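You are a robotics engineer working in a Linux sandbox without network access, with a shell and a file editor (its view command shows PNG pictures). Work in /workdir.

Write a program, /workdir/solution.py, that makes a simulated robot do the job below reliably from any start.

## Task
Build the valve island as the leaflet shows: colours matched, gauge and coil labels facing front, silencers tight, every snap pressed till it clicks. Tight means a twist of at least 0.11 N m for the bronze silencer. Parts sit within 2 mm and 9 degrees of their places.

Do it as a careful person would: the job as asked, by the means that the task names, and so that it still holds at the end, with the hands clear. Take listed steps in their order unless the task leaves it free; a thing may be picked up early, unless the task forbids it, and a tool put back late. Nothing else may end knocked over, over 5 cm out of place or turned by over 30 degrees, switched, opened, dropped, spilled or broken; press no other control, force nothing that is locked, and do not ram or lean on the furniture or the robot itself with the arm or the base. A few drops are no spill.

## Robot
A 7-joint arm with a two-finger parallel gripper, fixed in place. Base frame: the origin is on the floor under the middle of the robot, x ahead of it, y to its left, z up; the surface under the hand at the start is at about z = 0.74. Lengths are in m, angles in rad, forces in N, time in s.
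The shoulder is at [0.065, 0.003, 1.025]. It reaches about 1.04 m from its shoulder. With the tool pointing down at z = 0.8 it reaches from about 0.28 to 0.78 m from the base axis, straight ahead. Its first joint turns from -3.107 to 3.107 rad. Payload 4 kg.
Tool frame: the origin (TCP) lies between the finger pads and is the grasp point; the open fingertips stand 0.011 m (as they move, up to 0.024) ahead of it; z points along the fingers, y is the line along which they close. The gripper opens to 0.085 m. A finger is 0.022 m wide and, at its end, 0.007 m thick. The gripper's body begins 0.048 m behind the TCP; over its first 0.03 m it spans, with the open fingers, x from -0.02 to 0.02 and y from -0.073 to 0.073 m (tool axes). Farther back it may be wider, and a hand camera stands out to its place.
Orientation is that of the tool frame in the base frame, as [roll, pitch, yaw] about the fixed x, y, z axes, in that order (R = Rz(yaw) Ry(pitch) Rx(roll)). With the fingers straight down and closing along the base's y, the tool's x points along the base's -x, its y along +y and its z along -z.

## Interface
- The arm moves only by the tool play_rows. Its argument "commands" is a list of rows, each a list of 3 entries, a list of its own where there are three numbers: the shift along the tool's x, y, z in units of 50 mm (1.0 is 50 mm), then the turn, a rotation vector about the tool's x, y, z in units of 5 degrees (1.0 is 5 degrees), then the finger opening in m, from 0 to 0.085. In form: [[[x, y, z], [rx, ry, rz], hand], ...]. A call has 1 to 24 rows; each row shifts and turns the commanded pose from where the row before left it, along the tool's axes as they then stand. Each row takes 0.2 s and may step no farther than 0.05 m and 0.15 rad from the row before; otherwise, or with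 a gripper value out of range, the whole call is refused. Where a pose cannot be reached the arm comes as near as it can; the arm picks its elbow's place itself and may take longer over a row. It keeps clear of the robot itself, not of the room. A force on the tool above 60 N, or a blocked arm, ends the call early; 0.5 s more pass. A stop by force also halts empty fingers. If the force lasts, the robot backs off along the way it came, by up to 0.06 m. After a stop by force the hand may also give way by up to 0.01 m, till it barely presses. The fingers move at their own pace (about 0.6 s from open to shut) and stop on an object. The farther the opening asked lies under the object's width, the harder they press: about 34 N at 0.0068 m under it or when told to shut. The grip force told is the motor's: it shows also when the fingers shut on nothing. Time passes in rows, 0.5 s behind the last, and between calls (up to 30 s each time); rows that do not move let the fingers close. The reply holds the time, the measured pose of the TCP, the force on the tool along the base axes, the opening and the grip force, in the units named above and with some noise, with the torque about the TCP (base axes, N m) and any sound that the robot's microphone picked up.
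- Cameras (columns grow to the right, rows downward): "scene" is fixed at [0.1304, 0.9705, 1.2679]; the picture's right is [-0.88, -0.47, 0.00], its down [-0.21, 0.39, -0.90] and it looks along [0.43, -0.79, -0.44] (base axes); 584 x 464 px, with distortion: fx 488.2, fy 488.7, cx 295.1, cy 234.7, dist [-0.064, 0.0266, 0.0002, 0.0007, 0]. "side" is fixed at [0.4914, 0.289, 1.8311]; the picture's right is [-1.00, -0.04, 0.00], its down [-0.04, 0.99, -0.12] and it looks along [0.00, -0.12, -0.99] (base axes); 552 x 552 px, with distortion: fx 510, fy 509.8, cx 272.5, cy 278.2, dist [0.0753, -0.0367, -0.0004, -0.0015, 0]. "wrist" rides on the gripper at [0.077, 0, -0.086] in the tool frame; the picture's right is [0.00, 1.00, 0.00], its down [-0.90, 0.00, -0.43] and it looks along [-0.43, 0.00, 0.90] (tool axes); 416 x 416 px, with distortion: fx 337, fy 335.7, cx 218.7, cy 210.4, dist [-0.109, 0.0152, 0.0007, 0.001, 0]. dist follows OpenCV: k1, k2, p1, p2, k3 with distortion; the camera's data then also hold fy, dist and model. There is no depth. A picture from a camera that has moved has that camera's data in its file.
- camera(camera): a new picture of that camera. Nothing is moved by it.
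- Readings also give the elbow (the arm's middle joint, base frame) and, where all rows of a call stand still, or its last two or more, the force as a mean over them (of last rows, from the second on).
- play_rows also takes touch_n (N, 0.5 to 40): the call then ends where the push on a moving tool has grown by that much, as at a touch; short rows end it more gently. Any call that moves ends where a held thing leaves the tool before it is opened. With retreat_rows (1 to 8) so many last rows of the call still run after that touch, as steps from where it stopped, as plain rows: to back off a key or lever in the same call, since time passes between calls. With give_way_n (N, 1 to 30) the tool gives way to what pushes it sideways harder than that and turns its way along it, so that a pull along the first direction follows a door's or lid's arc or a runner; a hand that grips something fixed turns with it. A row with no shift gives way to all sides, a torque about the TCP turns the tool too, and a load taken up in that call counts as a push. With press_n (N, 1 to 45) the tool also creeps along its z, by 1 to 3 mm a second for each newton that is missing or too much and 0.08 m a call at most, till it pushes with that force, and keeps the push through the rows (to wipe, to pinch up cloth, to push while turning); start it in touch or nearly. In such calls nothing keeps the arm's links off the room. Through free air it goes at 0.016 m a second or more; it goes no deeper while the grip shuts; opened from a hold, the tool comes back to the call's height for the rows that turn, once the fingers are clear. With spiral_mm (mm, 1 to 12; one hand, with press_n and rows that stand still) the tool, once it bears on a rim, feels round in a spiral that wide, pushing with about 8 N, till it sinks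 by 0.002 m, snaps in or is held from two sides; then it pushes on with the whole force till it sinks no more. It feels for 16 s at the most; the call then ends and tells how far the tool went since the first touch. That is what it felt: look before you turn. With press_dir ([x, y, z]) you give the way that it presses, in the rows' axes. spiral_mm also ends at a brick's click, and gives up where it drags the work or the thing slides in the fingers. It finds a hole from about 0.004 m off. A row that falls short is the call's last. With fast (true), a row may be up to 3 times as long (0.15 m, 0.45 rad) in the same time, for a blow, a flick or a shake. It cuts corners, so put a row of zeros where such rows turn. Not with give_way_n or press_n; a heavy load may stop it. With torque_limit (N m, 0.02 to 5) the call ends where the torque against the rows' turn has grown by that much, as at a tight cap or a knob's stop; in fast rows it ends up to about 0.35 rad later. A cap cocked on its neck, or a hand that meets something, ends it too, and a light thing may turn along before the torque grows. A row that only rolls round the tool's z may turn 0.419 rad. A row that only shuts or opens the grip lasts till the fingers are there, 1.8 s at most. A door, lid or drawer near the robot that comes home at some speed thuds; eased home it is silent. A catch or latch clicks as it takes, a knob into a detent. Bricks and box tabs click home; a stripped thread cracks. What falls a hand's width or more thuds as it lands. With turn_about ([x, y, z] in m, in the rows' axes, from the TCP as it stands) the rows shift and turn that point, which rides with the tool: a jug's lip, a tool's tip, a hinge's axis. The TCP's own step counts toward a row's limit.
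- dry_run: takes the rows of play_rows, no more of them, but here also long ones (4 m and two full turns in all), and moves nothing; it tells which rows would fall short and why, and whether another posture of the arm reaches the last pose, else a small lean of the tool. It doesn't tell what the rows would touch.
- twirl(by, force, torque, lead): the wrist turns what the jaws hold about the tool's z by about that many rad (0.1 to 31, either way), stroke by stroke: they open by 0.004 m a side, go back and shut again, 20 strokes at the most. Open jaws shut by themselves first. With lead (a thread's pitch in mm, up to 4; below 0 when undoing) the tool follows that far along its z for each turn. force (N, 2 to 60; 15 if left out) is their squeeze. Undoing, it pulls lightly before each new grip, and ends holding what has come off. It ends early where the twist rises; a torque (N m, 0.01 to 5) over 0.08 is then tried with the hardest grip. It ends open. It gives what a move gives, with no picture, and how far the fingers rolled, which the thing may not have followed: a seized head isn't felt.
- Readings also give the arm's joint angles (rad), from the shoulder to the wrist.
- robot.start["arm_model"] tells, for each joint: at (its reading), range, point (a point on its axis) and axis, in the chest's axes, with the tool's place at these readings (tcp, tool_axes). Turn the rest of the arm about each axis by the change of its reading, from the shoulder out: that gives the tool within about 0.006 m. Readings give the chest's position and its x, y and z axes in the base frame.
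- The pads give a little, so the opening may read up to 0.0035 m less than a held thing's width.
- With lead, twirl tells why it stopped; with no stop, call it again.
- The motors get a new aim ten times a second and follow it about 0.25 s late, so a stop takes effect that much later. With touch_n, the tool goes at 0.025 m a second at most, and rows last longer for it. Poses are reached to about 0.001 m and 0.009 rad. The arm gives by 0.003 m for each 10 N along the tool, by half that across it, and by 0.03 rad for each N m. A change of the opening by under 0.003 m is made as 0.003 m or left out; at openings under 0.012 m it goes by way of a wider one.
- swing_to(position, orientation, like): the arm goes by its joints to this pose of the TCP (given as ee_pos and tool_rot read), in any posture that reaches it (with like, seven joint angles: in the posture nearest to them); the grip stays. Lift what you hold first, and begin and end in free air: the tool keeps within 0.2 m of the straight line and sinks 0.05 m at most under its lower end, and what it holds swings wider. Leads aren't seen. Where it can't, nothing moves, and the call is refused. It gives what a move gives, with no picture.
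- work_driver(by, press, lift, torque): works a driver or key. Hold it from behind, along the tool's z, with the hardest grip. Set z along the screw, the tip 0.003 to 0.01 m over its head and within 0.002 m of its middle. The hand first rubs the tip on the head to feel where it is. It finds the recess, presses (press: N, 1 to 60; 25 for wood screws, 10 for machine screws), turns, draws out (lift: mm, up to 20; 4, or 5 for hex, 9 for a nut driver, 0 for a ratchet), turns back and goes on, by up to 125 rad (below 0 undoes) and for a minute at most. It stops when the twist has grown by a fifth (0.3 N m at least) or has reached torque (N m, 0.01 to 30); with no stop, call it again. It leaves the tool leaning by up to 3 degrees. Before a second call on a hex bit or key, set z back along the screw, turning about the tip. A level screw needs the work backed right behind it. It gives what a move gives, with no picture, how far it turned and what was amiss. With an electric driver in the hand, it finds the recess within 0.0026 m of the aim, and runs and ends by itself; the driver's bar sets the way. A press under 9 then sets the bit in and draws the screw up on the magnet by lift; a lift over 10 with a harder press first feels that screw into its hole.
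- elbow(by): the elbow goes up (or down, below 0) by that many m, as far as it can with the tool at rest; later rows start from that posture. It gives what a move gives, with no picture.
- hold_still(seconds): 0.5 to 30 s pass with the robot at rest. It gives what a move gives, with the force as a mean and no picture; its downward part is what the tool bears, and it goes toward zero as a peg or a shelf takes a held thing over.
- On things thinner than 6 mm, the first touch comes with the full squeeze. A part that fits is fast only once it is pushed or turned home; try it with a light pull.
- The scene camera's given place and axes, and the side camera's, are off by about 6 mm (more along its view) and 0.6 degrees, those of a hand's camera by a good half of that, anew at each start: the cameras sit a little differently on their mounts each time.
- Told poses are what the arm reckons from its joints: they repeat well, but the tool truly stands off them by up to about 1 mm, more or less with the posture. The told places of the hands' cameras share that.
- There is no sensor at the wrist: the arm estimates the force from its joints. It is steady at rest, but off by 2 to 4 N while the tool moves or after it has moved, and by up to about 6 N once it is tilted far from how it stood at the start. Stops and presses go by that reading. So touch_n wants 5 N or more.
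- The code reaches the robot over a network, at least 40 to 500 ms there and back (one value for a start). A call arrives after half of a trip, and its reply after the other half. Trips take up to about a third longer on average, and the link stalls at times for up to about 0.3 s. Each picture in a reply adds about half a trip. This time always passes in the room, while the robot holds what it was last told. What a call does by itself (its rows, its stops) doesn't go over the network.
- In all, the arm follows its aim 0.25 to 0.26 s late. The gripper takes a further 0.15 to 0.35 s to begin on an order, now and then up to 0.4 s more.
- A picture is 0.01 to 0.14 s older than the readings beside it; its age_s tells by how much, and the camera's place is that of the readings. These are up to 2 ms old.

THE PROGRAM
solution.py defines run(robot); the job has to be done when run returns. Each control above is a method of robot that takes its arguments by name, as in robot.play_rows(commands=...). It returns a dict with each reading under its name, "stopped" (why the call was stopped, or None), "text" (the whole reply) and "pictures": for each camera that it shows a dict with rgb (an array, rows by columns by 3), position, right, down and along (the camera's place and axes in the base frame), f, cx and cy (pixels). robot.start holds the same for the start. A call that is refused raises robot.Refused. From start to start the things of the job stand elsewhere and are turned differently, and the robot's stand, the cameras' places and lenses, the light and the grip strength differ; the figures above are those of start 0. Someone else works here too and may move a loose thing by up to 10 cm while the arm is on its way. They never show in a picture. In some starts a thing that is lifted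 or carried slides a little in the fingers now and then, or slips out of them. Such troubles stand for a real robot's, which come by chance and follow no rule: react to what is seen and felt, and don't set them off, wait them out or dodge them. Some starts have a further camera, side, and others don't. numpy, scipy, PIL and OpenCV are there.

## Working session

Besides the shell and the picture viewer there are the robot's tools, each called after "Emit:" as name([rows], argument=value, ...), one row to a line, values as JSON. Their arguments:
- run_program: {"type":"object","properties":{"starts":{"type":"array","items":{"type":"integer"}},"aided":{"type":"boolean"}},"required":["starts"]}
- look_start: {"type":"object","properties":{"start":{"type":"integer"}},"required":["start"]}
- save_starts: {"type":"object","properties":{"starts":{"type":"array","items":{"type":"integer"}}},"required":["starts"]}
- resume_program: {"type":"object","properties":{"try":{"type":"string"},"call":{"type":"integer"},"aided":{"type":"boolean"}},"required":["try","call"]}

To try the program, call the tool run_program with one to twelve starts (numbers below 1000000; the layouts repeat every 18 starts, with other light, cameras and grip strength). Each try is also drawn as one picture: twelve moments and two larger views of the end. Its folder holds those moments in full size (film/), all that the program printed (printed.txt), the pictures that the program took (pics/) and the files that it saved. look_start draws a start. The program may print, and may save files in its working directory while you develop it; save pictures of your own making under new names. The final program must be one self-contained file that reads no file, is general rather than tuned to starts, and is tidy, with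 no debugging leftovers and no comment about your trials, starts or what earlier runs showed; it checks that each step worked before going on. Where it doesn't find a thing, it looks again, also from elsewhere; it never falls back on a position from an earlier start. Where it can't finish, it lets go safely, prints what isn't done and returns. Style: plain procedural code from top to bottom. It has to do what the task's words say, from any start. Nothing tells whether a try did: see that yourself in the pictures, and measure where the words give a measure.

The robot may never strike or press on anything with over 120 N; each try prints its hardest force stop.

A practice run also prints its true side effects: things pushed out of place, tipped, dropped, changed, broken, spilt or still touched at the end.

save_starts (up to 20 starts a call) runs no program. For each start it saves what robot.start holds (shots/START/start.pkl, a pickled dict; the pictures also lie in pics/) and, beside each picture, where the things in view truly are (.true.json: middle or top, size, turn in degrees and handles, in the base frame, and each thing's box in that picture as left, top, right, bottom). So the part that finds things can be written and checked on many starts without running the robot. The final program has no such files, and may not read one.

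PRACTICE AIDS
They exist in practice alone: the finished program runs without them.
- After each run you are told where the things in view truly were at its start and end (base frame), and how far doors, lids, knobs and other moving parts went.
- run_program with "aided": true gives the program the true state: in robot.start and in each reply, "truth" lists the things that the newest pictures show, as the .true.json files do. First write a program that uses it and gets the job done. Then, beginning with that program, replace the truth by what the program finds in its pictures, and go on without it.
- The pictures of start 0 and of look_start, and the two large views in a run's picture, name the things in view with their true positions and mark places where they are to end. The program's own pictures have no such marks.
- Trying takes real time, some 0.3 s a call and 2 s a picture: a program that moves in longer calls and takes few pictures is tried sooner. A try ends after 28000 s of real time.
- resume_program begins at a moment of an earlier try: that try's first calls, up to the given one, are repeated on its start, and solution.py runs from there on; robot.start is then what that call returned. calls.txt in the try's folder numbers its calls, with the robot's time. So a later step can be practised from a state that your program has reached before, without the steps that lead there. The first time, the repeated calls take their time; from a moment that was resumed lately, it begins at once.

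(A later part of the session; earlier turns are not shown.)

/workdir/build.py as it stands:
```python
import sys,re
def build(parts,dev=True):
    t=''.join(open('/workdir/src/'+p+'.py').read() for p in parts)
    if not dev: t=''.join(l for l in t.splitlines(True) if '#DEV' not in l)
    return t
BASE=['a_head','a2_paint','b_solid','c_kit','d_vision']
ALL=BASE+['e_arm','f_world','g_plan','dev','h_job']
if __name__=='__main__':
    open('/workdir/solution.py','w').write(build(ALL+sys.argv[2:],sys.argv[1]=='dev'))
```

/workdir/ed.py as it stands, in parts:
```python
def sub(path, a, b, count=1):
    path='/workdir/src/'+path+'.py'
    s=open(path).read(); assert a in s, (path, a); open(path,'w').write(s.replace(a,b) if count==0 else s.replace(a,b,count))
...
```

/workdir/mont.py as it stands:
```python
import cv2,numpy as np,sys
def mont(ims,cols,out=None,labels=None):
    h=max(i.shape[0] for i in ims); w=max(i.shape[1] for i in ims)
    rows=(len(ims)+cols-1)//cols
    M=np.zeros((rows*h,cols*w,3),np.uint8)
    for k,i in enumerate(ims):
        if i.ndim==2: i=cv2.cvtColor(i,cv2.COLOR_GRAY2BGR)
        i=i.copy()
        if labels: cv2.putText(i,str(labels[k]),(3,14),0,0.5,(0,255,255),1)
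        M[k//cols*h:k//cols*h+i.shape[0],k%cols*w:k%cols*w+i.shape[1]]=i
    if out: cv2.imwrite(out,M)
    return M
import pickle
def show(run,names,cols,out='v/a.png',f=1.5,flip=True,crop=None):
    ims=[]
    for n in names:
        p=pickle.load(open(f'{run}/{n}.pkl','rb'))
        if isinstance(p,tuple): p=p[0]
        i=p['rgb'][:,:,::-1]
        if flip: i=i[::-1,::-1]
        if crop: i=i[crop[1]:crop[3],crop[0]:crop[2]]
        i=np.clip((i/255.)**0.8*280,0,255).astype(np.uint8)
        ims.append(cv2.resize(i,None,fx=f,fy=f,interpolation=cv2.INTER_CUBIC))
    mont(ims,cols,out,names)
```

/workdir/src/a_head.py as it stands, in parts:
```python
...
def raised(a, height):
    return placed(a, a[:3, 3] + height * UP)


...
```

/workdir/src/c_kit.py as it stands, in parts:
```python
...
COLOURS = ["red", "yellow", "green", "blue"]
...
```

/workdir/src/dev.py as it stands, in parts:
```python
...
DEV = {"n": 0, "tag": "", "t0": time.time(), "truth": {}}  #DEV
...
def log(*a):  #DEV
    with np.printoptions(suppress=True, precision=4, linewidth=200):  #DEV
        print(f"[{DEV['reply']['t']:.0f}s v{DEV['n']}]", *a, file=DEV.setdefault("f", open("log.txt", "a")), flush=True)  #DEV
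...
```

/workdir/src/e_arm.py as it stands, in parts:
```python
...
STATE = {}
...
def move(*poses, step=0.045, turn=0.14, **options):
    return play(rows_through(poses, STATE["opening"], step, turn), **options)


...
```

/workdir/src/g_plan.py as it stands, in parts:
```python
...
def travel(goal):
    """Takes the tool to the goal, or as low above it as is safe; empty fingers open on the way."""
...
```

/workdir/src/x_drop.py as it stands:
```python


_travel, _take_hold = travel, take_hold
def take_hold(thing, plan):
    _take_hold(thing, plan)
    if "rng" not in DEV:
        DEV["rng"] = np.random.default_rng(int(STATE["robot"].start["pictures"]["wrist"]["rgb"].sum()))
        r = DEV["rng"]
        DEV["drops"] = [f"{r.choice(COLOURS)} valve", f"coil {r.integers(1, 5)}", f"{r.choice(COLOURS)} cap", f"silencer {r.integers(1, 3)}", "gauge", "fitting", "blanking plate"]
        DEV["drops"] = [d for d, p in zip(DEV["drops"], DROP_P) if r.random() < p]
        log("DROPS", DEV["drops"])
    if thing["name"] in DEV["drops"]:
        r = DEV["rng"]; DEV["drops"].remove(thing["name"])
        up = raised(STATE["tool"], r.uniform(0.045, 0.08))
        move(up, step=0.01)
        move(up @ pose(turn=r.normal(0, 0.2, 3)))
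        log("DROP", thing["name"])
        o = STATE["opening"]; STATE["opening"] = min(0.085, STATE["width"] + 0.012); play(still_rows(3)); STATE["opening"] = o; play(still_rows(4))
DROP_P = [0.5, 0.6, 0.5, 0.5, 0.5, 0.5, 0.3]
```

```bash
cd /workdir && python - <<'E'
s=open('src/x_drop.py').read()
s=s.replace('DROP_P = [0.5, 0.6, 0.5, 0.5, 0.5, 0.5, 0.3]','DROP_P = [0.0, 0.2, 1, 0.5, 0.4, 0.1, 0.0]')
s=s.replace('        log("DROPS"','        DEV["drops"] += [f"{c} cap" for c in r.choice(COLOURS, 2) if f"{c} cap" not in DEV["drops"]]\n        log("DROPS"')
open('src/x_drop.py','w').write(s)
E
python build.py dev x_drop && python -c "import solution" && cat ev.sh lg.sh
```

```text
#!/bin/bash
for d in /workdir/runs/$1_*; do echo "--- $(basename $d): snaps $(grep -c 'snap' $d/log.txt) tight $(grep -c 'torque asked' $d/log.txt)"; grep -A1 "not seated" $d/log.txt | grep check | cut -c1-150; grep "TROUBLE\|spiral\|lost\|detour\|pull\|pop\|thud\|crack\|make_safe\|cost 10[0-9]\|fingertips" $d/log.txt | cut -c1-${W:-170}; done
#!/bin/bash
# lg.sh run [pattern]
grep -v "eased\|  down\| shut\|before\| aim\|changed by as much" /workdir/runs/$1/log.txt | cut -c1-${W:-190}
```

Emit:
run_program(starts=[90,91,93,95,96,99], aided=true)

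```text
start 90: the program ran to its end; ended at 1454 s after 607 calls; force stops 0; side effects: none; picture: runs/018_start90/film.png
truly, at the start (base frame, m): black solenoid coil middle [0.391, 0.455, 0.754], turned -109.0 degrees; black solenoid coil middle [0.444, 0.389, 0.754], turned -49.0 degrees; black solenoid coil middle [0.481, -0.001, 0.754], turned -113.0 degrees; black solenoid coil middle [0.444, -0.078, 0.754], turned -105.0 degrees; red clamp valve middle [0.643, 0.539, 0.769], turned -82.0 degrees; red coil cap middle [0.459, 0.339, 0.747], turned -64.0 degrees; yellow clamp valve middle [0.627, 0.482, 0.769], turned -76.0 degrees; yellow coil cap middle [0.696, 0.155, 0.747], turned 97.0 degrees; green clamp valve middle [0.62, 0.028, 0.769], turned -81.0 degrees; green coil cap middle [0.505, 0.124, 0.747], turned -114.0 degrees; blue clamp valve middle [0.619, -0.047, 0.769], turned -85.0 degrees; blue coil cap middle [0.42, 0.086, 0.747], turned 138.0 degrees; black blanking plate middle [0.644, -0.137, 0.748], turned 174.0 degrees; bronze silencer middle [0.715, 0.48, 0.78], turned -90.0 degrees; bronze silencer middle [0.715, 0.42, 0.78], turned -90.0 degrees; pressure gauge middle [0.715, 0.02, 0.781], turned -90.0 degrees
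truly, at the end (base frame, m): black solenoid coil middle [0.567, 0.296, 0.808], turned -90.0 degrees; black solenoid coil middle [0.567, 0.342, 0.808], turned -90.0 degrees; black solenoid coil middle [0.566, 0.25, 0.808], turned -89.0 degrees; black solenoid coil middle [0.566, 0.158, 0.808], turned -90.0 degrees; red clamp valve middle [0.585, 0.342, 0.8], turned -90.0 degrees; red coil cap middle [0.571, 0.342, 0.829], turned -82.0 degrees; yellow clamp valve middle [0.585, 0.296, 0.8], turned -90.0 degrees; yellow coil cap middle [0.571, 0.296, 0.829], turned 97.0 degrees; green clamp valve middle [0.585, 0.25, 0.8], turned -90.0 degrees; green coil cap middle [0.571, 0.25, 0.829], turned -141.0 degrees; blue clamp valve middle [0.585, 0.158, 0.8], turned -90.0 degrees; blue coil cap middle [0.571, 0.158, 0.829], turned 138.0 degrees; black blanking plate middle [0.585, 0.204, 0.779], turned -90.0 degrees; bronze silencer middle [0.563, 0.396, 0.787], turned -128.0 degrees; bronze silencer middle [0.609, 0.396, 0.787], turned -88.0 degrees; pressure gauge middle [0.607, 0.104, 0.787], turned -90.0 degrees
Green cap: it slipped out of the fingers.
Blue cap: it slipped out of the fingers.
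Gauge: it slipped out of the fingers.
The valve island is built.

start 91: the program ran to its end; ended at 1401 s after 617 calls; force stops 0; side effects: none; picture: runs/018_start91/film.png
truly, at the start (base frame, m): black solenoid coil middle [0.472, 0.323, 0.754], turned -122.0 degrees; black solenoid coil middle [0.53, 0.312, 0.754], turned -126.0 degrees; black solenoid coil middle [0.479, -0.025, 0.754], turned -71.0 degrees; black solenoid coil middle [0.516, -0.115, 0.754], turned -98.0 degrees; red clamp valve middle [0.714, 0.491, 0.769], turned -93.0 degrees; red coil cap middle [0.515, 0.217, 0.747], turned 133.0 degrees; yellow clamp valve middle [0.653, 0.401, 0.769], turned -111.0 degrees; yellow coil cap middle [0.724, 0.1, 0.747], turned 52.0 degrees; green clamp valve middle [0.673, -0.097, 0.769], turned -96.0 degrees; green coil cap middle [0.734, 0.144, 0.747], turned 16.0 degrees; blue clamp valve middle [0.633, -0.187, 0.769], turned -81.0 degrees; blue coil cap middle [0.485, 0.537, 0.747], turned -82.0 degrees; black blanking plate middle [0.637, -0.255, 0.748], turned -5.0 degrees; bronze silencer middle [0.765, 0.38, 0.78], turned -90.0 degrees; bronze silencer middle [0.765, 0.32, 0.78], turned -90.0 degrees; pressure gauge middle [0.765, -0.08, 0.781], turned -90.0 degrees
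truly, at the end (base frame, m): black solenoid coil middle [0.616, 0.196, 0.808], turned -90.0 degrees; black solenoid coil middle [0.616, 0.242, 0.808], turned -90.0 degrees; black solenoid coil middle [0.616, 0.15, 0.808], turned -90.0 degrees; black solenoid coil middle [0.616, 0.058, 0.808], turned -90.0 degrees; red clamp valve middle [0.635, 0.242, 0.8], turned -90.0 degrees; red coil cap middle [0.621, 0.242, 0.829], turned 143.0 degrees; yellow clamp valve middle [0.635, 0.196, 0.8], turned -90.0 degrees; yellow coil cap middle [0.621, 0.196, 0.829], turned 42.0 degrees; green clamp valve middle [0.635, 0.15, 0.8], turned -91.0 degrees; green coil cap middle [0.621, 0.15, 0.829], turned -4.0 degrees; blue clamp valve middle [0.635, 0.058, 0.8], turned -90.0 degrees; blue coil cap middle [0.621, 0.058, 0.829], turned -126.0 degrees; black blanking plate middle [0.635, 0.104, 0.779], turned -90.0 degrees; bronze silencer middle [0.613, 0.296, 0.787], turned -121.0 degrees; bronze silencer middle [0.659, 0.296, 0.787], turned -88.0 degrees; pressure gauge middle [0.657, 0.004, 0.787], turned -90.0 degrees
Yellow cap: it slipped out of the fingers.
Green cap: it slipped out of the fingers.
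The valve island is built.

start 93: the program ran to its end; ended at 1299 s after 622 calls; force stops 0; side effects: none; picture: runs/018_start93/film.png
truly, at the start (base frame, m): black solenoid coil middle [0.439, 0.508, 0.754], turned -87.0 degrees; black solenoid coil middle [0.39, 0.408, 0.754], turned -108.0 degrees; black solenoid coil middle [0.424, 0.026, 0.754], turned -110.0 degrees; black solenoid coil middle [0.516, -0.096, 0.754], turned -82.0 degrees; red clamp valve middle [0.582, 0.591, 0.769], turned -94.0 degrees; red coil cap middle [0.418, -0.045, 0.747], turned -148.0 degrees; yellow clamp valve middle [0.623, 0.479, 0.769], turned -105.0 degrees; yellow coil cap middle [0.498, 0.16, 0.747], turned 48.0 degrees; green clamp valve middle [0.621, 0.002, 0.769], turned -95.0 degrees; green coil cap middle [0.709, -0.099, 0.747], turned 46.0 degrees; blue clamp valve middle [0.607, -0.092, 0.769], turned -80.0 degrees; blue coil cap middle [0.686, 0.187, 0.747], turned -155.0 degrees; black blanking plate middle [0.511, -0.163, 0.748], turned 21.0 degrees; bronze silencer middle [0.715, 0.48, 0.78], turned -90.0 degrees; bronze silencer middle [0.715, 0.42, 0.78], turned -90.0 degrees; pressure gauge middle [0.715, 0.02, 0.781], turned -90.0 degrees
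truly, at the end (base frame, m): black solenoid coil middle [0.566, 0.296, 0.808], turned -90.0 degrees; black solenoid coil middle [0.567, 0.342, 0.808], turned -90.0 degrees; black solenoid coil middle [0.566, 0.25, 0.808], turned -90.0 degrees; black solenoid coil middle [0.566, 0.158, 0.808], turned -90.0 degrees; red clamp valve middle [0.585, 0.342, 0.8], turned -90.0 degrees; red coil cap middle [0.571, 0.342, 0.829], turned 9.0 degrees; yellow clamp valve middle [0.585, 0.296, 0.8], turned -90.0 degrees; yellow coil cap middle [0.571, 0.296, 0.829], turned -119.0 degrees; green clamp valve middle [0.585, 0.25, 0.8], turned -90.0 degrees; green coil cap middle [0.571, 0.25, 0.829], turned -147.0 degrees; blue clamp valve middle [0.585, 0.158, 0.8], turned -90.0 degrees; blue coil cap middle [0.571, 0.158, 0.829], turned -155.0 degrees; black blanking plate middle [0.585, 0.204, 0.779], turned -90.0 degrees; bronze silencer middle [0.858, 0.505, 0.75], turned 139.0 degrees; bronze silencer middle [0.609, 0.396, 0.787], turned -87.0 degrees; pressure gauge middle [0.715, 0.02, 0.781], turned -90.0 degrees
Red cap: it slipped out of the fingers.
Yellow cap: it slipped out of the fingers.
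Green cap: it slipped out of the fingers.
Front silencer: it slipped out of the fingers.
Front silencer: the fingers have no room to take it.
Front silencer: the fingers have no room to take it.
Front silencer: the fingers have no room to take it.
Front silencer: the fingers have no room to take it.
Front silencer: the fingers have no room to take it.
Not done: front silencer, push-in fitting, gauge.

start 95: the program ran to its end; ended at 1633 s after 735 calls; force stops 0; side effects: none; picture: runs/018_start95/film.png
truly, at the start (base frame, m): black solenoid coil middle [0.521, 0.419, 0.754], turned -51.0 degrees; black solenoid coil middle [0.459, 0.21, 0.754], turned -87.0 degrees; black solenoid coil middle [0.397, -0.103, 0.754], turned -125.0 degrees; black solenoid coil middle [0.512, -0.211, 0.754], turned -73.0 degrees; red clamp valve middle [0.638, 0.417, 0.754], turned -40.0 degrees; red coil cap middle [0.494, 0.269, 0.747], turned 160.0 degrees; yellow clamp valve middle [0.62, 0.335, 0.769], turned -91.0 degrees; yellow coil cap middle [0.447, 0.346, 0.747], turned -6.0 degrees; green clamp valve middle [0.616, -0.144, 0.769], turned -115.0 degrees; green coil cap middle [0.665, 0.29, 0.747], turned 98.0 degrees; blue clamp valve middle [0.604, -0.202, 0.769], turned -90.0 degrees; blue coil cap middle [0.707, 0.141, 0.747], turned 99.0 degrees; black blanking plate middle [0.598, -0.39, 0.748], turned 128.0 degrees; bronze silencer middle [0.715, 0.33, 0.78], turned -90.0 degrees; bronze silencer middle [0.715, 0.27, 0.78], turned -90.0 degrees; pressure gauge middle [0.715, -0.13, 0.781], turned -90.0 degrees
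truly, at the end (base frame, m): black solenoid coil middle [0.566, 0.146, 0.808], turned -90.0 degrees; black solenoid coil middle [0.566, 0.192, 0.808], turned -90.0 degrees; black solenoid coil middle [0.566, 0.1, 0.808], turned -90.0 degrees; black solenoid coil middle [0.566, 0.008, 0.808], turned -90.0 degrees; red clamp valve middle [0.585, 0.192, 0.8], turned -90.0 degrees; red coil cap middle [0.571, 0.192, 0.829], turned 30.0 degrees; yellow clamp valve middle [0.585, 0.146, 0.8], turned -90.0 degrees; yellow coil cap middle [0.571, 0.146, 0.829], turned -47.0 degrees; green clamp valve middle [0.585, 0.1, 0.8], turned -90.0 degrees; green coil cap middle [0.571, 0.1, 0.829], turned 82.0 degrees; blue clamp valve middle [0.585, 0.008, 0.8], turned -90.0 degrees; blue coil cap middle [0.571, 0.008, 0.829], turned 61.0 degrees; black blanking plate middle [0.585, 0.054, 0.779], turned -90.0 degrees; bronze silencer middle [0.563, 0.246, 0.787], turned 179.0 degrees; bronze silencer middle [0.609, 0.246, 0.787], turned -78.0 degrees; pressure gauge middle [0.607, -0.046, 0.787], turned -90.0 degrees
Red cap: it slipped out of the fingers.
Yellow cap: it slipped out of the fingers.
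Blue cap: it slipped out of the fingers.
Front silencer: it slipped out of the fingers.
Gauge: it slipped out of the fingers.
The valve island is built.

start 96: the program ran to its end; ended at 2049 s after 1010 calls; force stops 0; side effects: island adaptor on the floor; picture: runs/018_start96/film.png
truly, at the start (base frame, m): black solenoid coil middle [0.4, 0.46, 0.754], turned -81.0 degrees; black solenoid coil middle [0.406, 0.323, 0.754], turned -87.0 degrees; black solenoid coil middle [0.48, -0.061, 0.754], turned -65.0 degrees; black solenoid coil middle [0.53, -0.206, 0.754], turned -94.0 degrees; red clamp valve middle [0.644, 0.487, 0.754], turned -88.0 degrees; red coil cap middle [0.717, 0.228, 0.747], turned -49.0 degrees; yellow clamp valve middle [0.604, 0.391, 0.769], turned -75.0 degrees; yellow coil cap middle [0.487, 0.26, 0.747], turned -123.0 degrees; green clamp valve middle [0.636, -0.084, 0.754], turned 142.0 degrees; green coil cap middle [0.72, -0.187, 0.747], turned 165.0 degrees; blue clamp valve middle [0.631, -0.16, 0.769], turned -102.0 degrees; blue coil cap middle [0.418, 0.051, 0.747], turned 101.0 degrees; black blanking plate middle [0.698, 0.07, 0.748], turned -87.0 degrees; bronze silencer middle [0.715, 0.38, 0.78], turned -90.0 degrees; bronze silencer middle [0.715, 0.32, 0.78], turned -90.0 degrees; pressure gauge middle [0.715, -0.08, 0.781], turned -90.0 degrees
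truly, at the end (base frame, m): black solenoid coil middle [0.566, 0.15, 0.808], turned -90.0 degrees; black solenoid coil middle [0.566, 0.242, 0.808], turned -90.0 degrees; black solenoid coil middle [0.566, 0.196, 0.808], turned -90.0 degrees; black solenoid coil middle [0.566, 0.058, 0.808], turned -90.0 degrees; red clamp valve middle [0.585, 0.242, 0.8], turned -90.0 degrees; red coil cap middle [0.571, 0.242, 0.829], turned -92.0 degrees; yellow clamp valve middle [0.585, 0.196, 0.8], turned -90.0 degrees; yellow coil cap middle [0.571, 0.196, 0.829], turned -138.0 degrees; green clamp valve middle [0.585, 0.15, 0.8], turned -90.0 degrees; green coil cap middle [0.571, 0.15, 0.829], turned -166.0 degrees; blue clamp valve middle [0.585, 0.058, 0.8], turned -90.0 degrees; blue coil cap middle [0.571, 0.058, 0.829], turned 85.0 degrees; black blanking plate middle [0.585, 0.104, 0.779], turned -90.0 degrees; bronze silencer middle [0.563, 0.296, 0.787], turned -62.0 degrees; bronze silencer middle [0.609, 0.296, 0.787], turned -77.0 degrees; pressure gauge middle [0.607, 0.004, 0.787], turned -90.0 degrees
Coil on the green valve: it slipped out of the fingers.
Red cap: it slipped out of the fingers.
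Red cap: the fingers did not shut on it.
Green cap: it slipped out of the fingers.
Green cap: it slipped out of the fingers.
Red cap: it slipped out of the fingers.
Push-in fitting: it slipped out of the fingers.
Push-in fitting: it was not found.
Push-in fitting: it was not found.
Push-in fitting: it was not found.
Push-in fitting: it was not found.
Push-in fitting: it was not found.
Stopped: the arm did not get there (None).
Not done: push-in fitting.

start 99: the program ran to its end; ended at 1326 s after 635 calls; force stops 0; side effects: none; picture: runs/018_start99/film.png
truly, at the start (base frame, m): black solenoid coil middle [0.417, 0.407, 0.754], turned -114.0 degrees; black solenoid coil middle [0.488, 0.326, 0.754], turned -96.0 degrees; black solenoid coil middle [0.541, -0.088, 0.754], turned -88.0 degrees; black solenoid coil middle [0.483, -0.15, 0.754], turned -76.0 degrees; red clamp valve middle [0.59, 0.438, 0.769], turned -84.0 degrees; red coil cap middle [0.748, 0.209, 0.747], turned -34.0 degrees; yellow clamp valve middle [0.588, 0.386, 0.769], turned -80.0 degrees; yellow coil cap middle [0.35, 0.32, 0.747], turned 32.0 degrees; green clamp valve middle [0.617, -0.085, 0.769], turned -101.0 degrees; green coil cap middle [0.662, 0.286, 0.747], turned 120.0 degrees; blue clamp valve middle [0.592, -0.197, 0.769], turned -107.0 degrees; blue coil cap middle [0.46, 0.146, 0.747], turned -71.0 degrees; black blanking plate middle [0.338, -0.01, 0.748], turned -163.0 degrees; bronze silencer middle [0.715, 0.38, 0.78], turned -90.0 degrees; bronze silencer middle [0.715, 0.32, 0.78], turned -90.0 degrees; pressure gauge middle [0.715, -0.08, 0.781], turned -90.0 degrees
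truly, at the end (base frame, m): black solenoid coil middle [0.566, 0.196, 0.808], turned -90.0 degrees; black solenoid coil middle [0.566, 0.242, 0.808], turned -90.0 degrees; black solenoid coil middle [0.566, 0.15, 0.808], turned -90.0 degrees; black solenoid coil middle [0.566, 0.058, 0.808], turned -90.0 degrees; red clamp valve middle [0.585, 0.242, 0.8], turned -90.0 degrees; red coil cap middle [0.571, 0.242, 0.829], turned -21.0 degrees; yellow clamp valve middle [0.585, 0.196, 0.8], turned -90.0 degrees; yellow coil cap middle [0.571, 0.196, 0.829], turned 1.0 degrees; green clamp valve middle [0.585, 0.15, 0.8], turned -90.0 degrees; green coil cap middle [0.571, 0.15, 0.829], turned 118.0 degrees; blue clamp valve middle [0.585, 0.058, 0.8], turned -90.0 degrees; blue coil cap middle [0.571, 0.058, 0.829], turned 2.0 degrees; black blanking plate middle [0.585, 0.104, 0.779], turned -90.0 degrees; bronze silencer middle [0.563, 0.296, 0.787], turned -141.0 degrees; bronze silencer middle [0.609, 0.296, 0.787], turned -85.0 degrees; pressure gauge middle [0.607, 0.004, 0.787], turned -90.0 degrees
Green cap: it slipped out of the fingers.
Blue cap: it slipped out of the fingers.
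Front silencer: no way to take it was found.
Front silencer: it slipped out of the fingers.
The valve island is built.
```

```bash
cd /workdir && grep -n "DROP" -A14 runs/018_start93/log.txt | tail -42 | cut -c1-190; echo; grep -n "DROP fitting" -B12 -A30 runs/018_start96/log.txt | cut -c1-190; tail -12 runs/018_start96/log.txt | cut -c1-200
```

```text
200-[714s v54]   plan yellow cap [0.5315 0.2192 0.7477] cost 108.4 w17 tip [-5.  1.  7.] h-0 l15 o19 -> (array([0.44, 0.3 , 0.75]), array([ 0.,  1., -0.])) h13 l15 o19
201-[721s v55]   twins [2.01 1.76]
202-[721s v55]   plan yellow cap [0.5311 0.2189 0.7477] cost 104.2 w17 tip [-5. -7.  7.] h0 l-0 o20 -> (array([0.44, 0.3 , 0.75]), array([ 0.,  1., -0.])) h13 l-0 o20
203-[729s v56]   twins [2.   1.84]
204-[729s v56]   plan yellow cap [0.5309 0.219  0.7477] cost 104.1 w17 tip [-5. -7.  7.] h0 l0 o20 -> (array([0.44, 0.3 , 0.75]), array([ 0.,  1., -0.])) h13 l0 o20
205-[738s v56]     down [-0.5 -0.5  0.3] F [ 0. -0.  1.] w 20.3 0.0  
206-[740s v56]     shut [-0.5 -0.5  0.5] F [ 0. -0.  1.] w 13.6 23.4  
207-[745s v57]   grip 1.3 [-0.2 -0.2 -0.1] [-0.  -0.  -0.1] w 0.0133 [ 1.3   1.25  1.28 -0.09 -0.42  1.14  0.07  0.99  0.98]
208-[754s v57]     set down [0.4 1.  0.3] F [-0.  1.  5.] w 13.3 23.4  
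209-[756s v57]     eased  F [0. 1. 2.] w 13.3 24.3  
210-[757s v57]   plan yellow cap [0.4383 0.2954 0.7475] cost 8.0 w17 tip [0. 0. 5.] h96 l30 o29 -> (array([0.44, 0.3 , 0.74]), array([0. , 0.5, 0.9])) h45 l-30 o29
--
239:[892s v65] DROP green cap
240-[896s v65] TROUBLE green cap it slipped out of the fingers
241-[898s v65] == green cap
242-[903s v66]   found green cap [ 0.8368 -0.1827  0.7477] up [ 0.  1. -0.] yaw -75 e/c/s 0.64 1.11 1.00
243-[903s v66]   plan green cap [ 0.8368 -0.1827  0.7477] cost 7.7 w17 tip [0. 0. 5.] h15 l30 o29 -> (array([ 0.53, -0.12,  0.74]), array([0. , 0.5, 0.9])) h0 l-30 o29
244-[925s v67]   twins [1.79 1.66]
245-[925s v67]   plan green cap [ 0.837  -0.1823  0.7477] cost 7.6 w17 tip [0. 0. 5.] h10 l30 o29 -> (array([ 0.53, -0.12,  0.74]), array([0. , 0.5, 0.9])) h0 l-30 o29
246-[948s v67]     down [ 0.9 -0.7 -0.4] F [-2. -0.  0.] w 29.6 0.1  
247-[950s v67]     shut [ 0.7 -0.9 -0.4] F [-1.  0. -0.] w 17.1 30.6  
248-[956s v68]   grip 1.03 [-0.3 -0.  -0.2] [ 0.  -0.1 -0. ] w 0.0171 [ 1.03  0.99  0.13  0.08 -0.81  0.97 -0.02 -0.25  0.88]
249-[965s v68]     set down [ 0.3 -0.1 -0.4] F [ 2. -0.  5.] w 16.8 30.5  
250-[966s v68]     eased  F [ 3. -0.  1.] w 16.8 30.5  
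251-[974s v69]   found green cap [ 0.5297 -0.1167  0.7461] up [ 0. -0.  1.] yaw -1 e/c/s 0.67 1.08 1.00
252-[974s v69]   plan green cap [ 0.5297 -0.1167  0.7461] cost 0.8 w17 tip [ 0. -0.  2.] h-16 l0 o29 -> home h30 l0 o26
253-[979s v70]   twins [2.01 1.79]
--
301:[1247s v80] DROP silencer 1
302-[1251s v80] TROUBLE front silencer it slipped out of the fingers
303-[1253s v80] == front silencer
304-[1257s v81]   found silencer 1 [0.8582 0.5065 0.7493] up [0. 1. 0.] yaw -41 e/c/s 0.70 1.04 1.00
305-[1263s v82] TROUBLE front silencer the fingers have no room to take it
306-[1267s v82] == front silencer
307-[1271s v83] TROUBLE front silencer the fingers have no room to take it
308-[1274s v83] == front silencer
309-[1278s v84] TROUBLE front silencer the fingers have no room to take it
310-[1281s v84] == front silencer
311-[1285s v85] TROUBLE front silencer the fingers have no room to take it
312-[1288s v85] == front silencer
313-[1292s v86] TROUBLE front silencer the fingers have no room to take it
314-[1299s v86] END ['front silencer', 'push-in fitting', 'gauge']

[1748s v124]     eased  F [-2.  0.  4.] w 39.7 24.3  
[1755s v125]   check e/c/s 0.76 0.97 0.99 [ 0.5 -0.1  0.9] [-0.   2.  -0.2]
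[1755s v125] == push-in fitting
[1824s v139] TROUBLE push-in fitting it was not found
[1827s v139] == push-in fitting
[1896s v153] TROUBLE push-in fitting it was not found
[1898s v153] == push-in fitting
[1966s v167] TROUBLE push-in fitting it was not found
[1969s v167] == push-in fitting
[2040s v181] TROUBLE push-in fitting it was not found
[2042s v181]   detour
[2048s v181] END ['push-in fitting']
```

View /workdir/runs/018_start93/film.png

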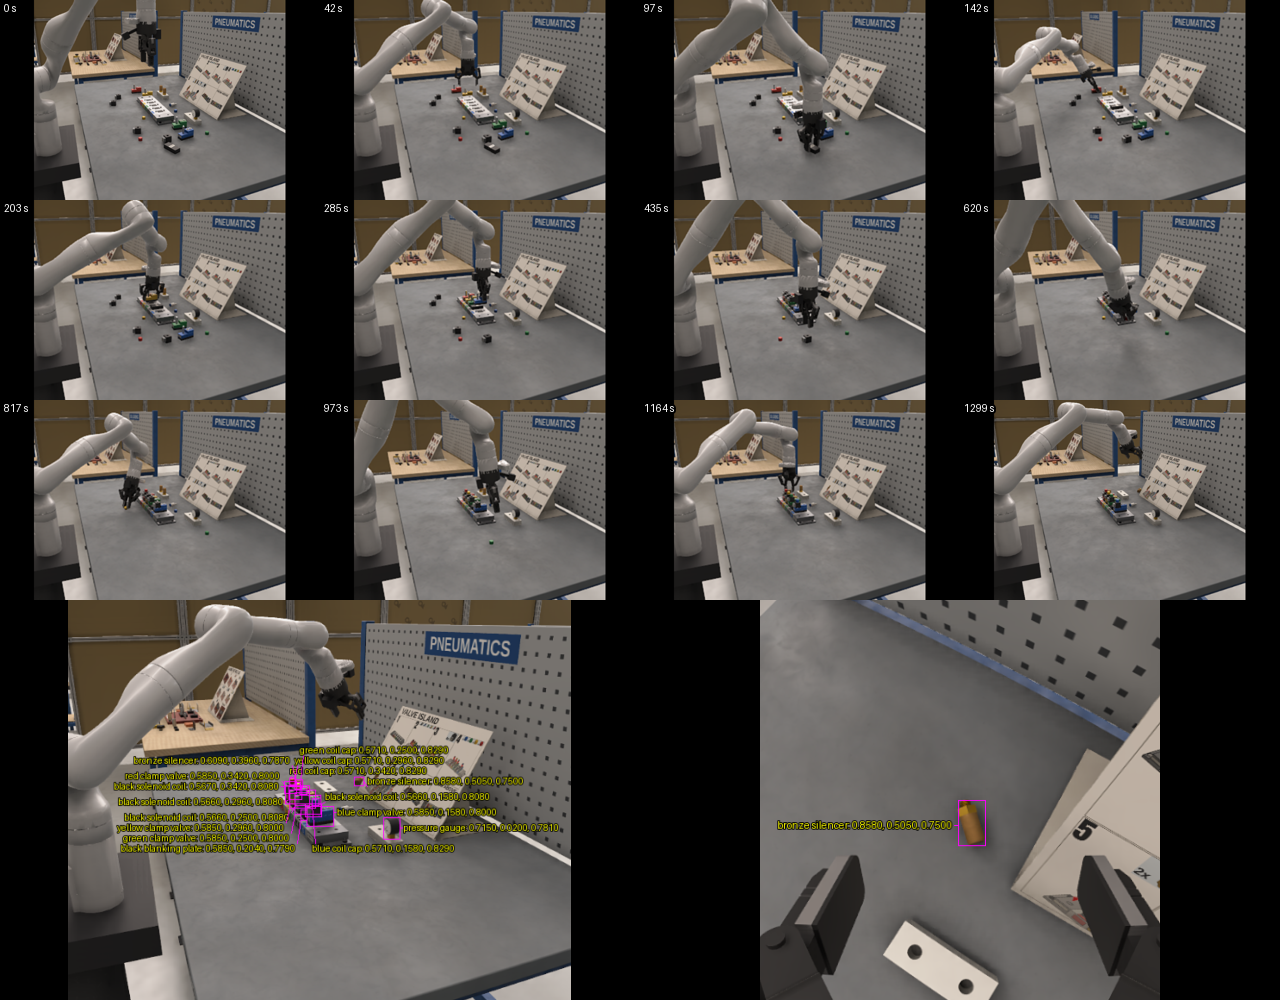

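```bash
cd /workdir && grep -n "DROP" runs/018_start96/log.txt; grep -n "== push-in" -A14 runs/018_start96/log.txt | head -50 | cut -c1-200; grep -n "did not shut" -B14 -A6 runs/018_start96/log.txt | cut -c1-200
```

```text
27:[92s v12] DROPS ['coil 1', 'green cap', 'red cap', 'red cap']
146:[501s v39] DROP coil 1
191:[671s v51] DROP red cap
220:[768s v57] DROP green cap
276:[1030s v70] DROP red cap
359:[1544s v93] == push-in fitting
360-[1544s v93]   plan fitting [0.5224 0.0306 0.7486] cost 102.0 w18 tip [-1. -7.  8.] h-0 l0 o56 -> (array([ 0.52, -0.14,  0.75]), array([ 0.,  1., -0.])) h-21 l0 o56
361-[1553s v94]   plan fitting [0.5224 0.0301 0.7486] cost 101.7 w18 tip [-1. -7.  8.] h-0 l0 o56 -> (array([ 0.52, -0.14,  0.75]), array([ 0.,  1., -0.])) h-21 l0 o56
362-[1562s v94]     down [ 1.1  0.5 -0.1] F [ 1. -1. -1.] w 56.1 0.0  
363-[1564s v94]     shut [1.4 0.5 0.8] F [ 3. -1.  2.] w 44.3 28.7  
364-[1568s v94]    .  stopped in row 5: the held thing left the tool; the commanded pose is now the measured one w 0.0093 [0.5192, -0.113, 0.8384]
365-[1568s v94] TROUBLE push-in fitting it slipped out of the fingers
366:[1570s v94] == push-in fitting
367-[1571s v94]    . thud  w 0.0853 [0.5194, -0.1136, 0.8588]
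368-[1572s v94]    . thud  w 0.0853 [0.5186, -0.1131, 0.8668]
369-[1612s v102]   lost holder 2 [ 0.7148 -0.0212  0.7513] e/c/s 0.46 0.30 0.97
370-[1612s v102]   found holder 2 [ 0.7148 -0.0506  0.7513] up [ 0. -0.  1.] yaw -90 e/c/s 0.85 0.83 0.81
371-[1639s v107]   found fitting [0.8331 0.4592 0.7486] up [0. 1. 0.] yaw -37 e/c/s 0.50 0.60 0.49
372-[1646s v108]   lost fitting [0.8331 0.4592 0.7486] e/c/s 0.00 -0.94 1.00
373-[1713s v122] TROUBLE push-in fitting it was not found
374-[1716s v122] == gauge
375-[1716s v122]   plan gauge [ 0.715  -0.0804  0.7801] cost 1.9 w40 tip [ 0. -0. 22.] h-0 l0 o52 -> home h-0 l0 o47
376-[1722s v123]   plan gauge [ 0.7148 -0.0809  0.7801] cost 1.8 w40 tip [ 0. -0. 22.] h0 l-0 o52 -> home h-0 l0 o47
377-[1727s v123]     down [-0.1  0.7  0. ] F [ 1. -1. -0.] w 52.1 0.0  
378-[1729s v123]     shut [-0.1  0.6  0.2] F [ 1. -1. -0.] w 39.7 24.2  
379-[1734s v124]   grip 1.31 [-0.3  0.2 -0. ] [ 0.1 -0.1 -0. ] w 0.0397 [ 1.31  1.23  1.21  0.23 -0.04  1.25  1.22  0.21  1.12]
380-[1734s v124]   aim 0.72 [0.1151 0.4652 0.0004]
--
388:[1755s v125] == push-in fitting
389-[1824s v139] TROUBLE push-in fitting it was not found
390:[1827s v139] == push-in fitting
391-[1896s v153] TROUBLE push-in fitting it was not found
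392:[1898s v153] == push-in fitting
393-[1966s v167] TROUBLE push-in fitting it was not found
394:[1969s v167] == push-in fitting
395-[2040s v181] TROUBLE push-in fitting it was not found
396-[2042s v181]   detour
397-[2048s v181] END ['push-in fitting']
186-[652s v50] == red cap
187-[652s v50]   plan red cap [0.7167 0.2274 0.7462] cost 0.8 w17 tip [ 0. -0.  2.] h14 l0 o29 -> home h30 l0 o26
188-[658s v51]   plan red cap [0.7171 0.2278 0.7462] cost 0.8 w17 tip [ 0. -0.  2.] h14 l0 o29 -> home h30 l0 o26
189-[666s v51]     down [ 0.3 -0.2  0.3] F [ 3.  1. -0.] w 29.1 0.0  
190-[668s v51]     shut [ 0.3 -0.2  0.5] F [ 3.  1. -0.] w 16.7 25.5  
191-[671s v51] DROP red cap
192-[675s v51] TROUBLE red cap it slipped out of the fingers
193-[679s v51] == red cap
194-[684s v52]   found red cap [0.7172 0.2798 0.7478] up [ 0.  1. -0.] yaw 33 e/c/s 0.73 0.98 1.00
195-[684s v52]   plan red cap [0.7172 0.2798 0.7478] cost 101.7 w17 tip [-3. -7. 11.] h90 l-0 o32 -> (array([0.4 , 0.34, 0.75]), array([ 0.,  1., -0.])) h111 l-0 o32
196-[693s v53]   twins [1.62 1.35]
197-[693s v53]   plan red cap [0.7172 0.2801 0.7478] cost 101.5 w17 tip [-3. -7. 11.] h90 l0 o32 -> (array([0.4 , 0.34, 0.75]), array([-0.,  1., -0.])) h111 l0 o32
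198-[701s v53]     down [-0.3  0.   0.1] F [ 2. -0. -0.] w 32.5 0.0  
199-[703s v53]     shut [-0.3 -0.1 -0.2] F [ 2. -0. -0.] w 6.8 0.0  
200:[705s v53] TROUBLE red cap the fingers did not shut on it
201-[708s v53] == yellow cap
202-[708s v53]   plan yellow cap [0.4871 0.2599 0.7462] cost 0.9 w17 tip [ 0. -0.  2.] h30 l0 o29 -> home h15 l0 o26
203-[714s v54]   plan yellow cap [0.4874 0.2598 0.7462] cost 0.8 w17 tip [ 0. -0.  2.] h30 l0 o29 -> home h15 l0 o26
204-[721s v54]     down [-0.8  0.3  0.3] F [ 1. -0.  0.] w 29.5 0.0  
205-[723s v54]     shut [-0.6  0.1  0.7] F [ 1. -0.  1.] w 16.7 24.2  
206-[728s v55]   grip 1.32 [-0.   0.2 -0.6] [-0. -0. -0.] w 0.0167 [1.28 1.32 1.25 0.47 0.09 1.18 1.15 0.95 1.03]
```

```bash
cd /workdir && cat dv.py; tail -15 runs/018_start96/calls.txt | cut -c1-250
```

```text
import os; os.environ['OPENBLAS_NUM_THREADS']='1'
import sys,glob,pickle; sys.path.insert(0,'/workdir')
from build import BASE, ALL
from mont import mont
_parts=BASE+['e_arm']+[p for p in ['f_world','g_plan','h_job'] if os.path.exists(f'/workdir/src/{p}.py')]
for _p in _parts: exec(compile(open(f'/workdir/src/{_p}.py').read(),f'/workdir/src/{_p}.py','exec'))
np.set_printoptions(suppress=True,precision=4,linewidth=170)
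DEV={'tag':''}
def log(*a): print(*a)
def last(k=-1): return sorted(glob.glob('/workdir/runs/*'))[k]
def rundir(n): return glob.glob(f'/workdir/runs/{n:03d}_*')[0]
def lv(run,n,camera=None):
    d=pickle.load(open(f'{run}/v{n:03d}.pkl','rb'));v=make_view(d['picture']);v['tool']=d['tool'];v['pose']=d['tool']@(d['camera'] if camera is None else camera)
    v['hand']=[{'shape':hand_shape(d['width']),'pose':d['tool']}];v['d']=d;v['n']=n
    return v
def img(v,f=2): 
    return cv2.resize(np.clip((v['d']['picture']['rgb'][:,:,::-1]/255)**.8*270,0,255).astype(np.uint8),None,fx=f,fy=f,interpolation=cv2.INTER_CUBIC)
def wire(v,things,others=None,f=2,im=None,col=(0,255,0)):
    im=img(v,f) if im is None else im; eye=v['pose'][:3,3]
    for t in things:
        s,a=t['shape'],t['pose'];tw=carry_points(inverse(a),eye)-s['edge']
        l,r=np.sum(tw*s['edge_left'],1)>0,np.sum(tw*s['edge_right'],1)>0
        P=carry_points(a,s['edge'][np.where(s['edge_smooth'],l!=r,l|r)])
        d=cast(things+(others or []),eye,unit(P-eye))[0]
        for p in project(v,P[d>np.linalg.norm(P-eye,axis=1)-.3e-3]):
            q=np.round((p+.5)*f-.5).astype(int)
            if 0<=q[0]<im.shape[1] and 0<=q[1]<im.shape[0]: im[q[1],q[0]]=col; im[q[1]-1,q[0]]=col
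    return im
def load_world(v):
    d=v['d']; STATE.update(things=list_things() if 'things' not in STATE else STATE['things'],bench=d['bench'],camera=d['camera'],held=None,tool=d['tool'],clicks=0,pops=0,pictures=v["n"],width=d['width'])
    if 'shoulder' not in STATE: measure_arm(pickle.load(open('/workdir/shots/0/start.pkl','rb')))
    for k,(p,s,f,fa) in d['world'].items(): STATE['things'][k].update(pose=p,sure=s,fixed=f,fallen=fa)
    if d['held']:
        STATE['held']=STATE['things'][d['held'][0]]; STATE['held']['in_hand']=d['held'][1]
    weigh_colours(v); return v
def shot(run,n,f=1.5,wires=True,crop=None):
    v=load_world(lv(run,n)); th=known()
    if STATE['held']: th=th+[dict(STATE['held'],pose=v['tool']@STATE['held']['in_hand'])]
    im=wire(v,th,v['hand'],f=f) if wires else img(v,f)
    if crop: im=im[int(crop[1]*f):int(crop[3]*f),int(crop[0]*f):int(crop[2]*f)]
    return im
def shots(run,ns,cols=3,f=1.5,wires=True,crop=None,out='/workdir/v/a.png'):
    if isinstance(run,str) and '/' not in run: run='/workdir/runs/'+run
    mont([shot(run,n,f,wires,crop) for n in ns],cols,out,ns)
996 2024.4 s play_rows
997 2025.6 s hold_still
998 2025.8 s camera
999 2028.2 s play_rows
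1000 2029.3 s hold_still
1001 2029.5 s camera
1002 2033.1 s play_rows
1003 2034.3 s hold_still
1004 2034.5 s camera
1005 2038.5 s play_rows
1006 2039.7 s hold_still
1007 2039.9 s camera
1008 2042.3 s play_rows
1009 2047.4 s play_rows
1010 2048.5 s play_rows
```

```bash
cd /workdir && cat ed.py && python - <<'E'
from ed import sub
sub('g_plan','''    reply = move(*way[1:])
''','''    reply = move(*way[1:], step=0.022 if STATE["held"] else 0.045)
''')
sub('g_plan','empty fingers open on the way."""','gently with a part, and opening if it has none."""')
sub('h_job','''        travel(raised(STATE["tool"], 0.08))
''','''        move(raised(STATE["tool"], 0.08))
''')
E
grep -n "Takes the tool to the goal" src/g_plan.py; python build.py dev && python -c "import solution" && cat t_det.py | head -40; ls /tmp/world*.pkl
```

```text
def sub(path, a, b, count=1):
    path='/workdir/src/'+path+'.py'
    s=open(path).read(); assert a in s, (path, a); open(path,'w').write(s.replace(a,b) if count==0 else s.replace(a,b,count))
def func(path, name, new):
    import re
    path='/workdir/src/'+path+'.py'
    s=open(path).read(); i=s.index('def '+name+'('); m=re.search(r'\n\n\n(?=\S)',s[i:]); j=i+m.start()+1 if m else len(s)
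    open(path,'w').write(s[:i]+new.lstrip('\n')+s[j:])
57:    """Takes the tool to the goal, or as low above it as is safe; gently with a part, and opening if it has none."""
exec(open('/workdir/dv.py').read())
import json,time
_src=open('/workdir/src/x_exp.py').read()
VERB=False
def dev_accept(thing,t):
    if VERB: print("  found", thing["name"], middle_of(t), "up", t["pose"][2, :3].round(2), "yaw", round(np.arctan2(t["pose"][1, 0], t["pose"][0, 0]) / DEG), "e/c/s", round(t["edges"], 2), round(t["colours"], 2), round(t["seen"], 2))
    thing["ecs"]=tuple(round(float(t[k]),2) for k in ("edges","colours","seen"))
def dev_lost(thing,t): print("  lost", thing["name"], middle_of(t), "e/c/s", round(t["edges"], 2), round(t["colours"], 2), round(t["seen"], 2))
def truth(n):
    out={}
    for f in glob.glob(f'/workdir/shots/{n%18}/pics/000_*.true.json'):
        for t in json.load(open(f))['things']: out[(t['name'],tuple(t['centre']))]=t
    return list(out.values())
def prep(n,run=None):
    run=run or f'/workdir/runs/009_start{n}'
    st=pickle.load(open(f'/workdir/shots/{n%18}/start.pkl','rb'))
    STATE.update(opening=FULL_OPENING, camera=CAMERA_ON_TOOL, things=list_things(), held=None, bench=0.74, pictures=11)
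    measure_arm(st)
    cf=f'/tmp/cal_{os.path.basename(run)}.pkl'
    rail=STATE['things']['rail']
    if os.path.exists(cf): STATE['camera'],rail['pose']=pickle.load(open(cf,'rb'))
    else:
        vs=[lv(run,k,CAMERA_ON_TOOL) for k in range(1,7)]
        for v in vs: weigh_colours(v)
        find_rail(vs)
        cs=[lv(run,k,CAMERA_ON_TOOL) for k in range(7,12)]
        for v in cs: weigh_colours(v)
        calibrate(cs)
        pickle.dump((STATE['camera'],rail['pose']),open(cf,'wb'))
    rail['sure']=True;STATE['bench']=rail['pose'][2,3]
    vs=[lv(run,k,STATE['camera']) for k in range(1,12)]
    for v in vs: weigh_colours(v)
    return vs
def kind_of(name):
    for k in ('valve','plate','cap','coil','silencer','gauge'):
        if name.endswith(k): return k
def compare(n):
    tr=truth(n);out=[]
    for t in STATE['things'].values():
        if t['kind'] in('rail','leaflet'): continue
/tmp/world1.pkl
/tmp/world10.pkl
/tmp/world12.pkl
/tmp/world14.pkl
/tmp/world15.pkl
/tmp/world16.pkl
/tmp/world17.pkl
/tmp/world2.pkl
/tmp/world6.pkl
/tmp/world8.pkl
```

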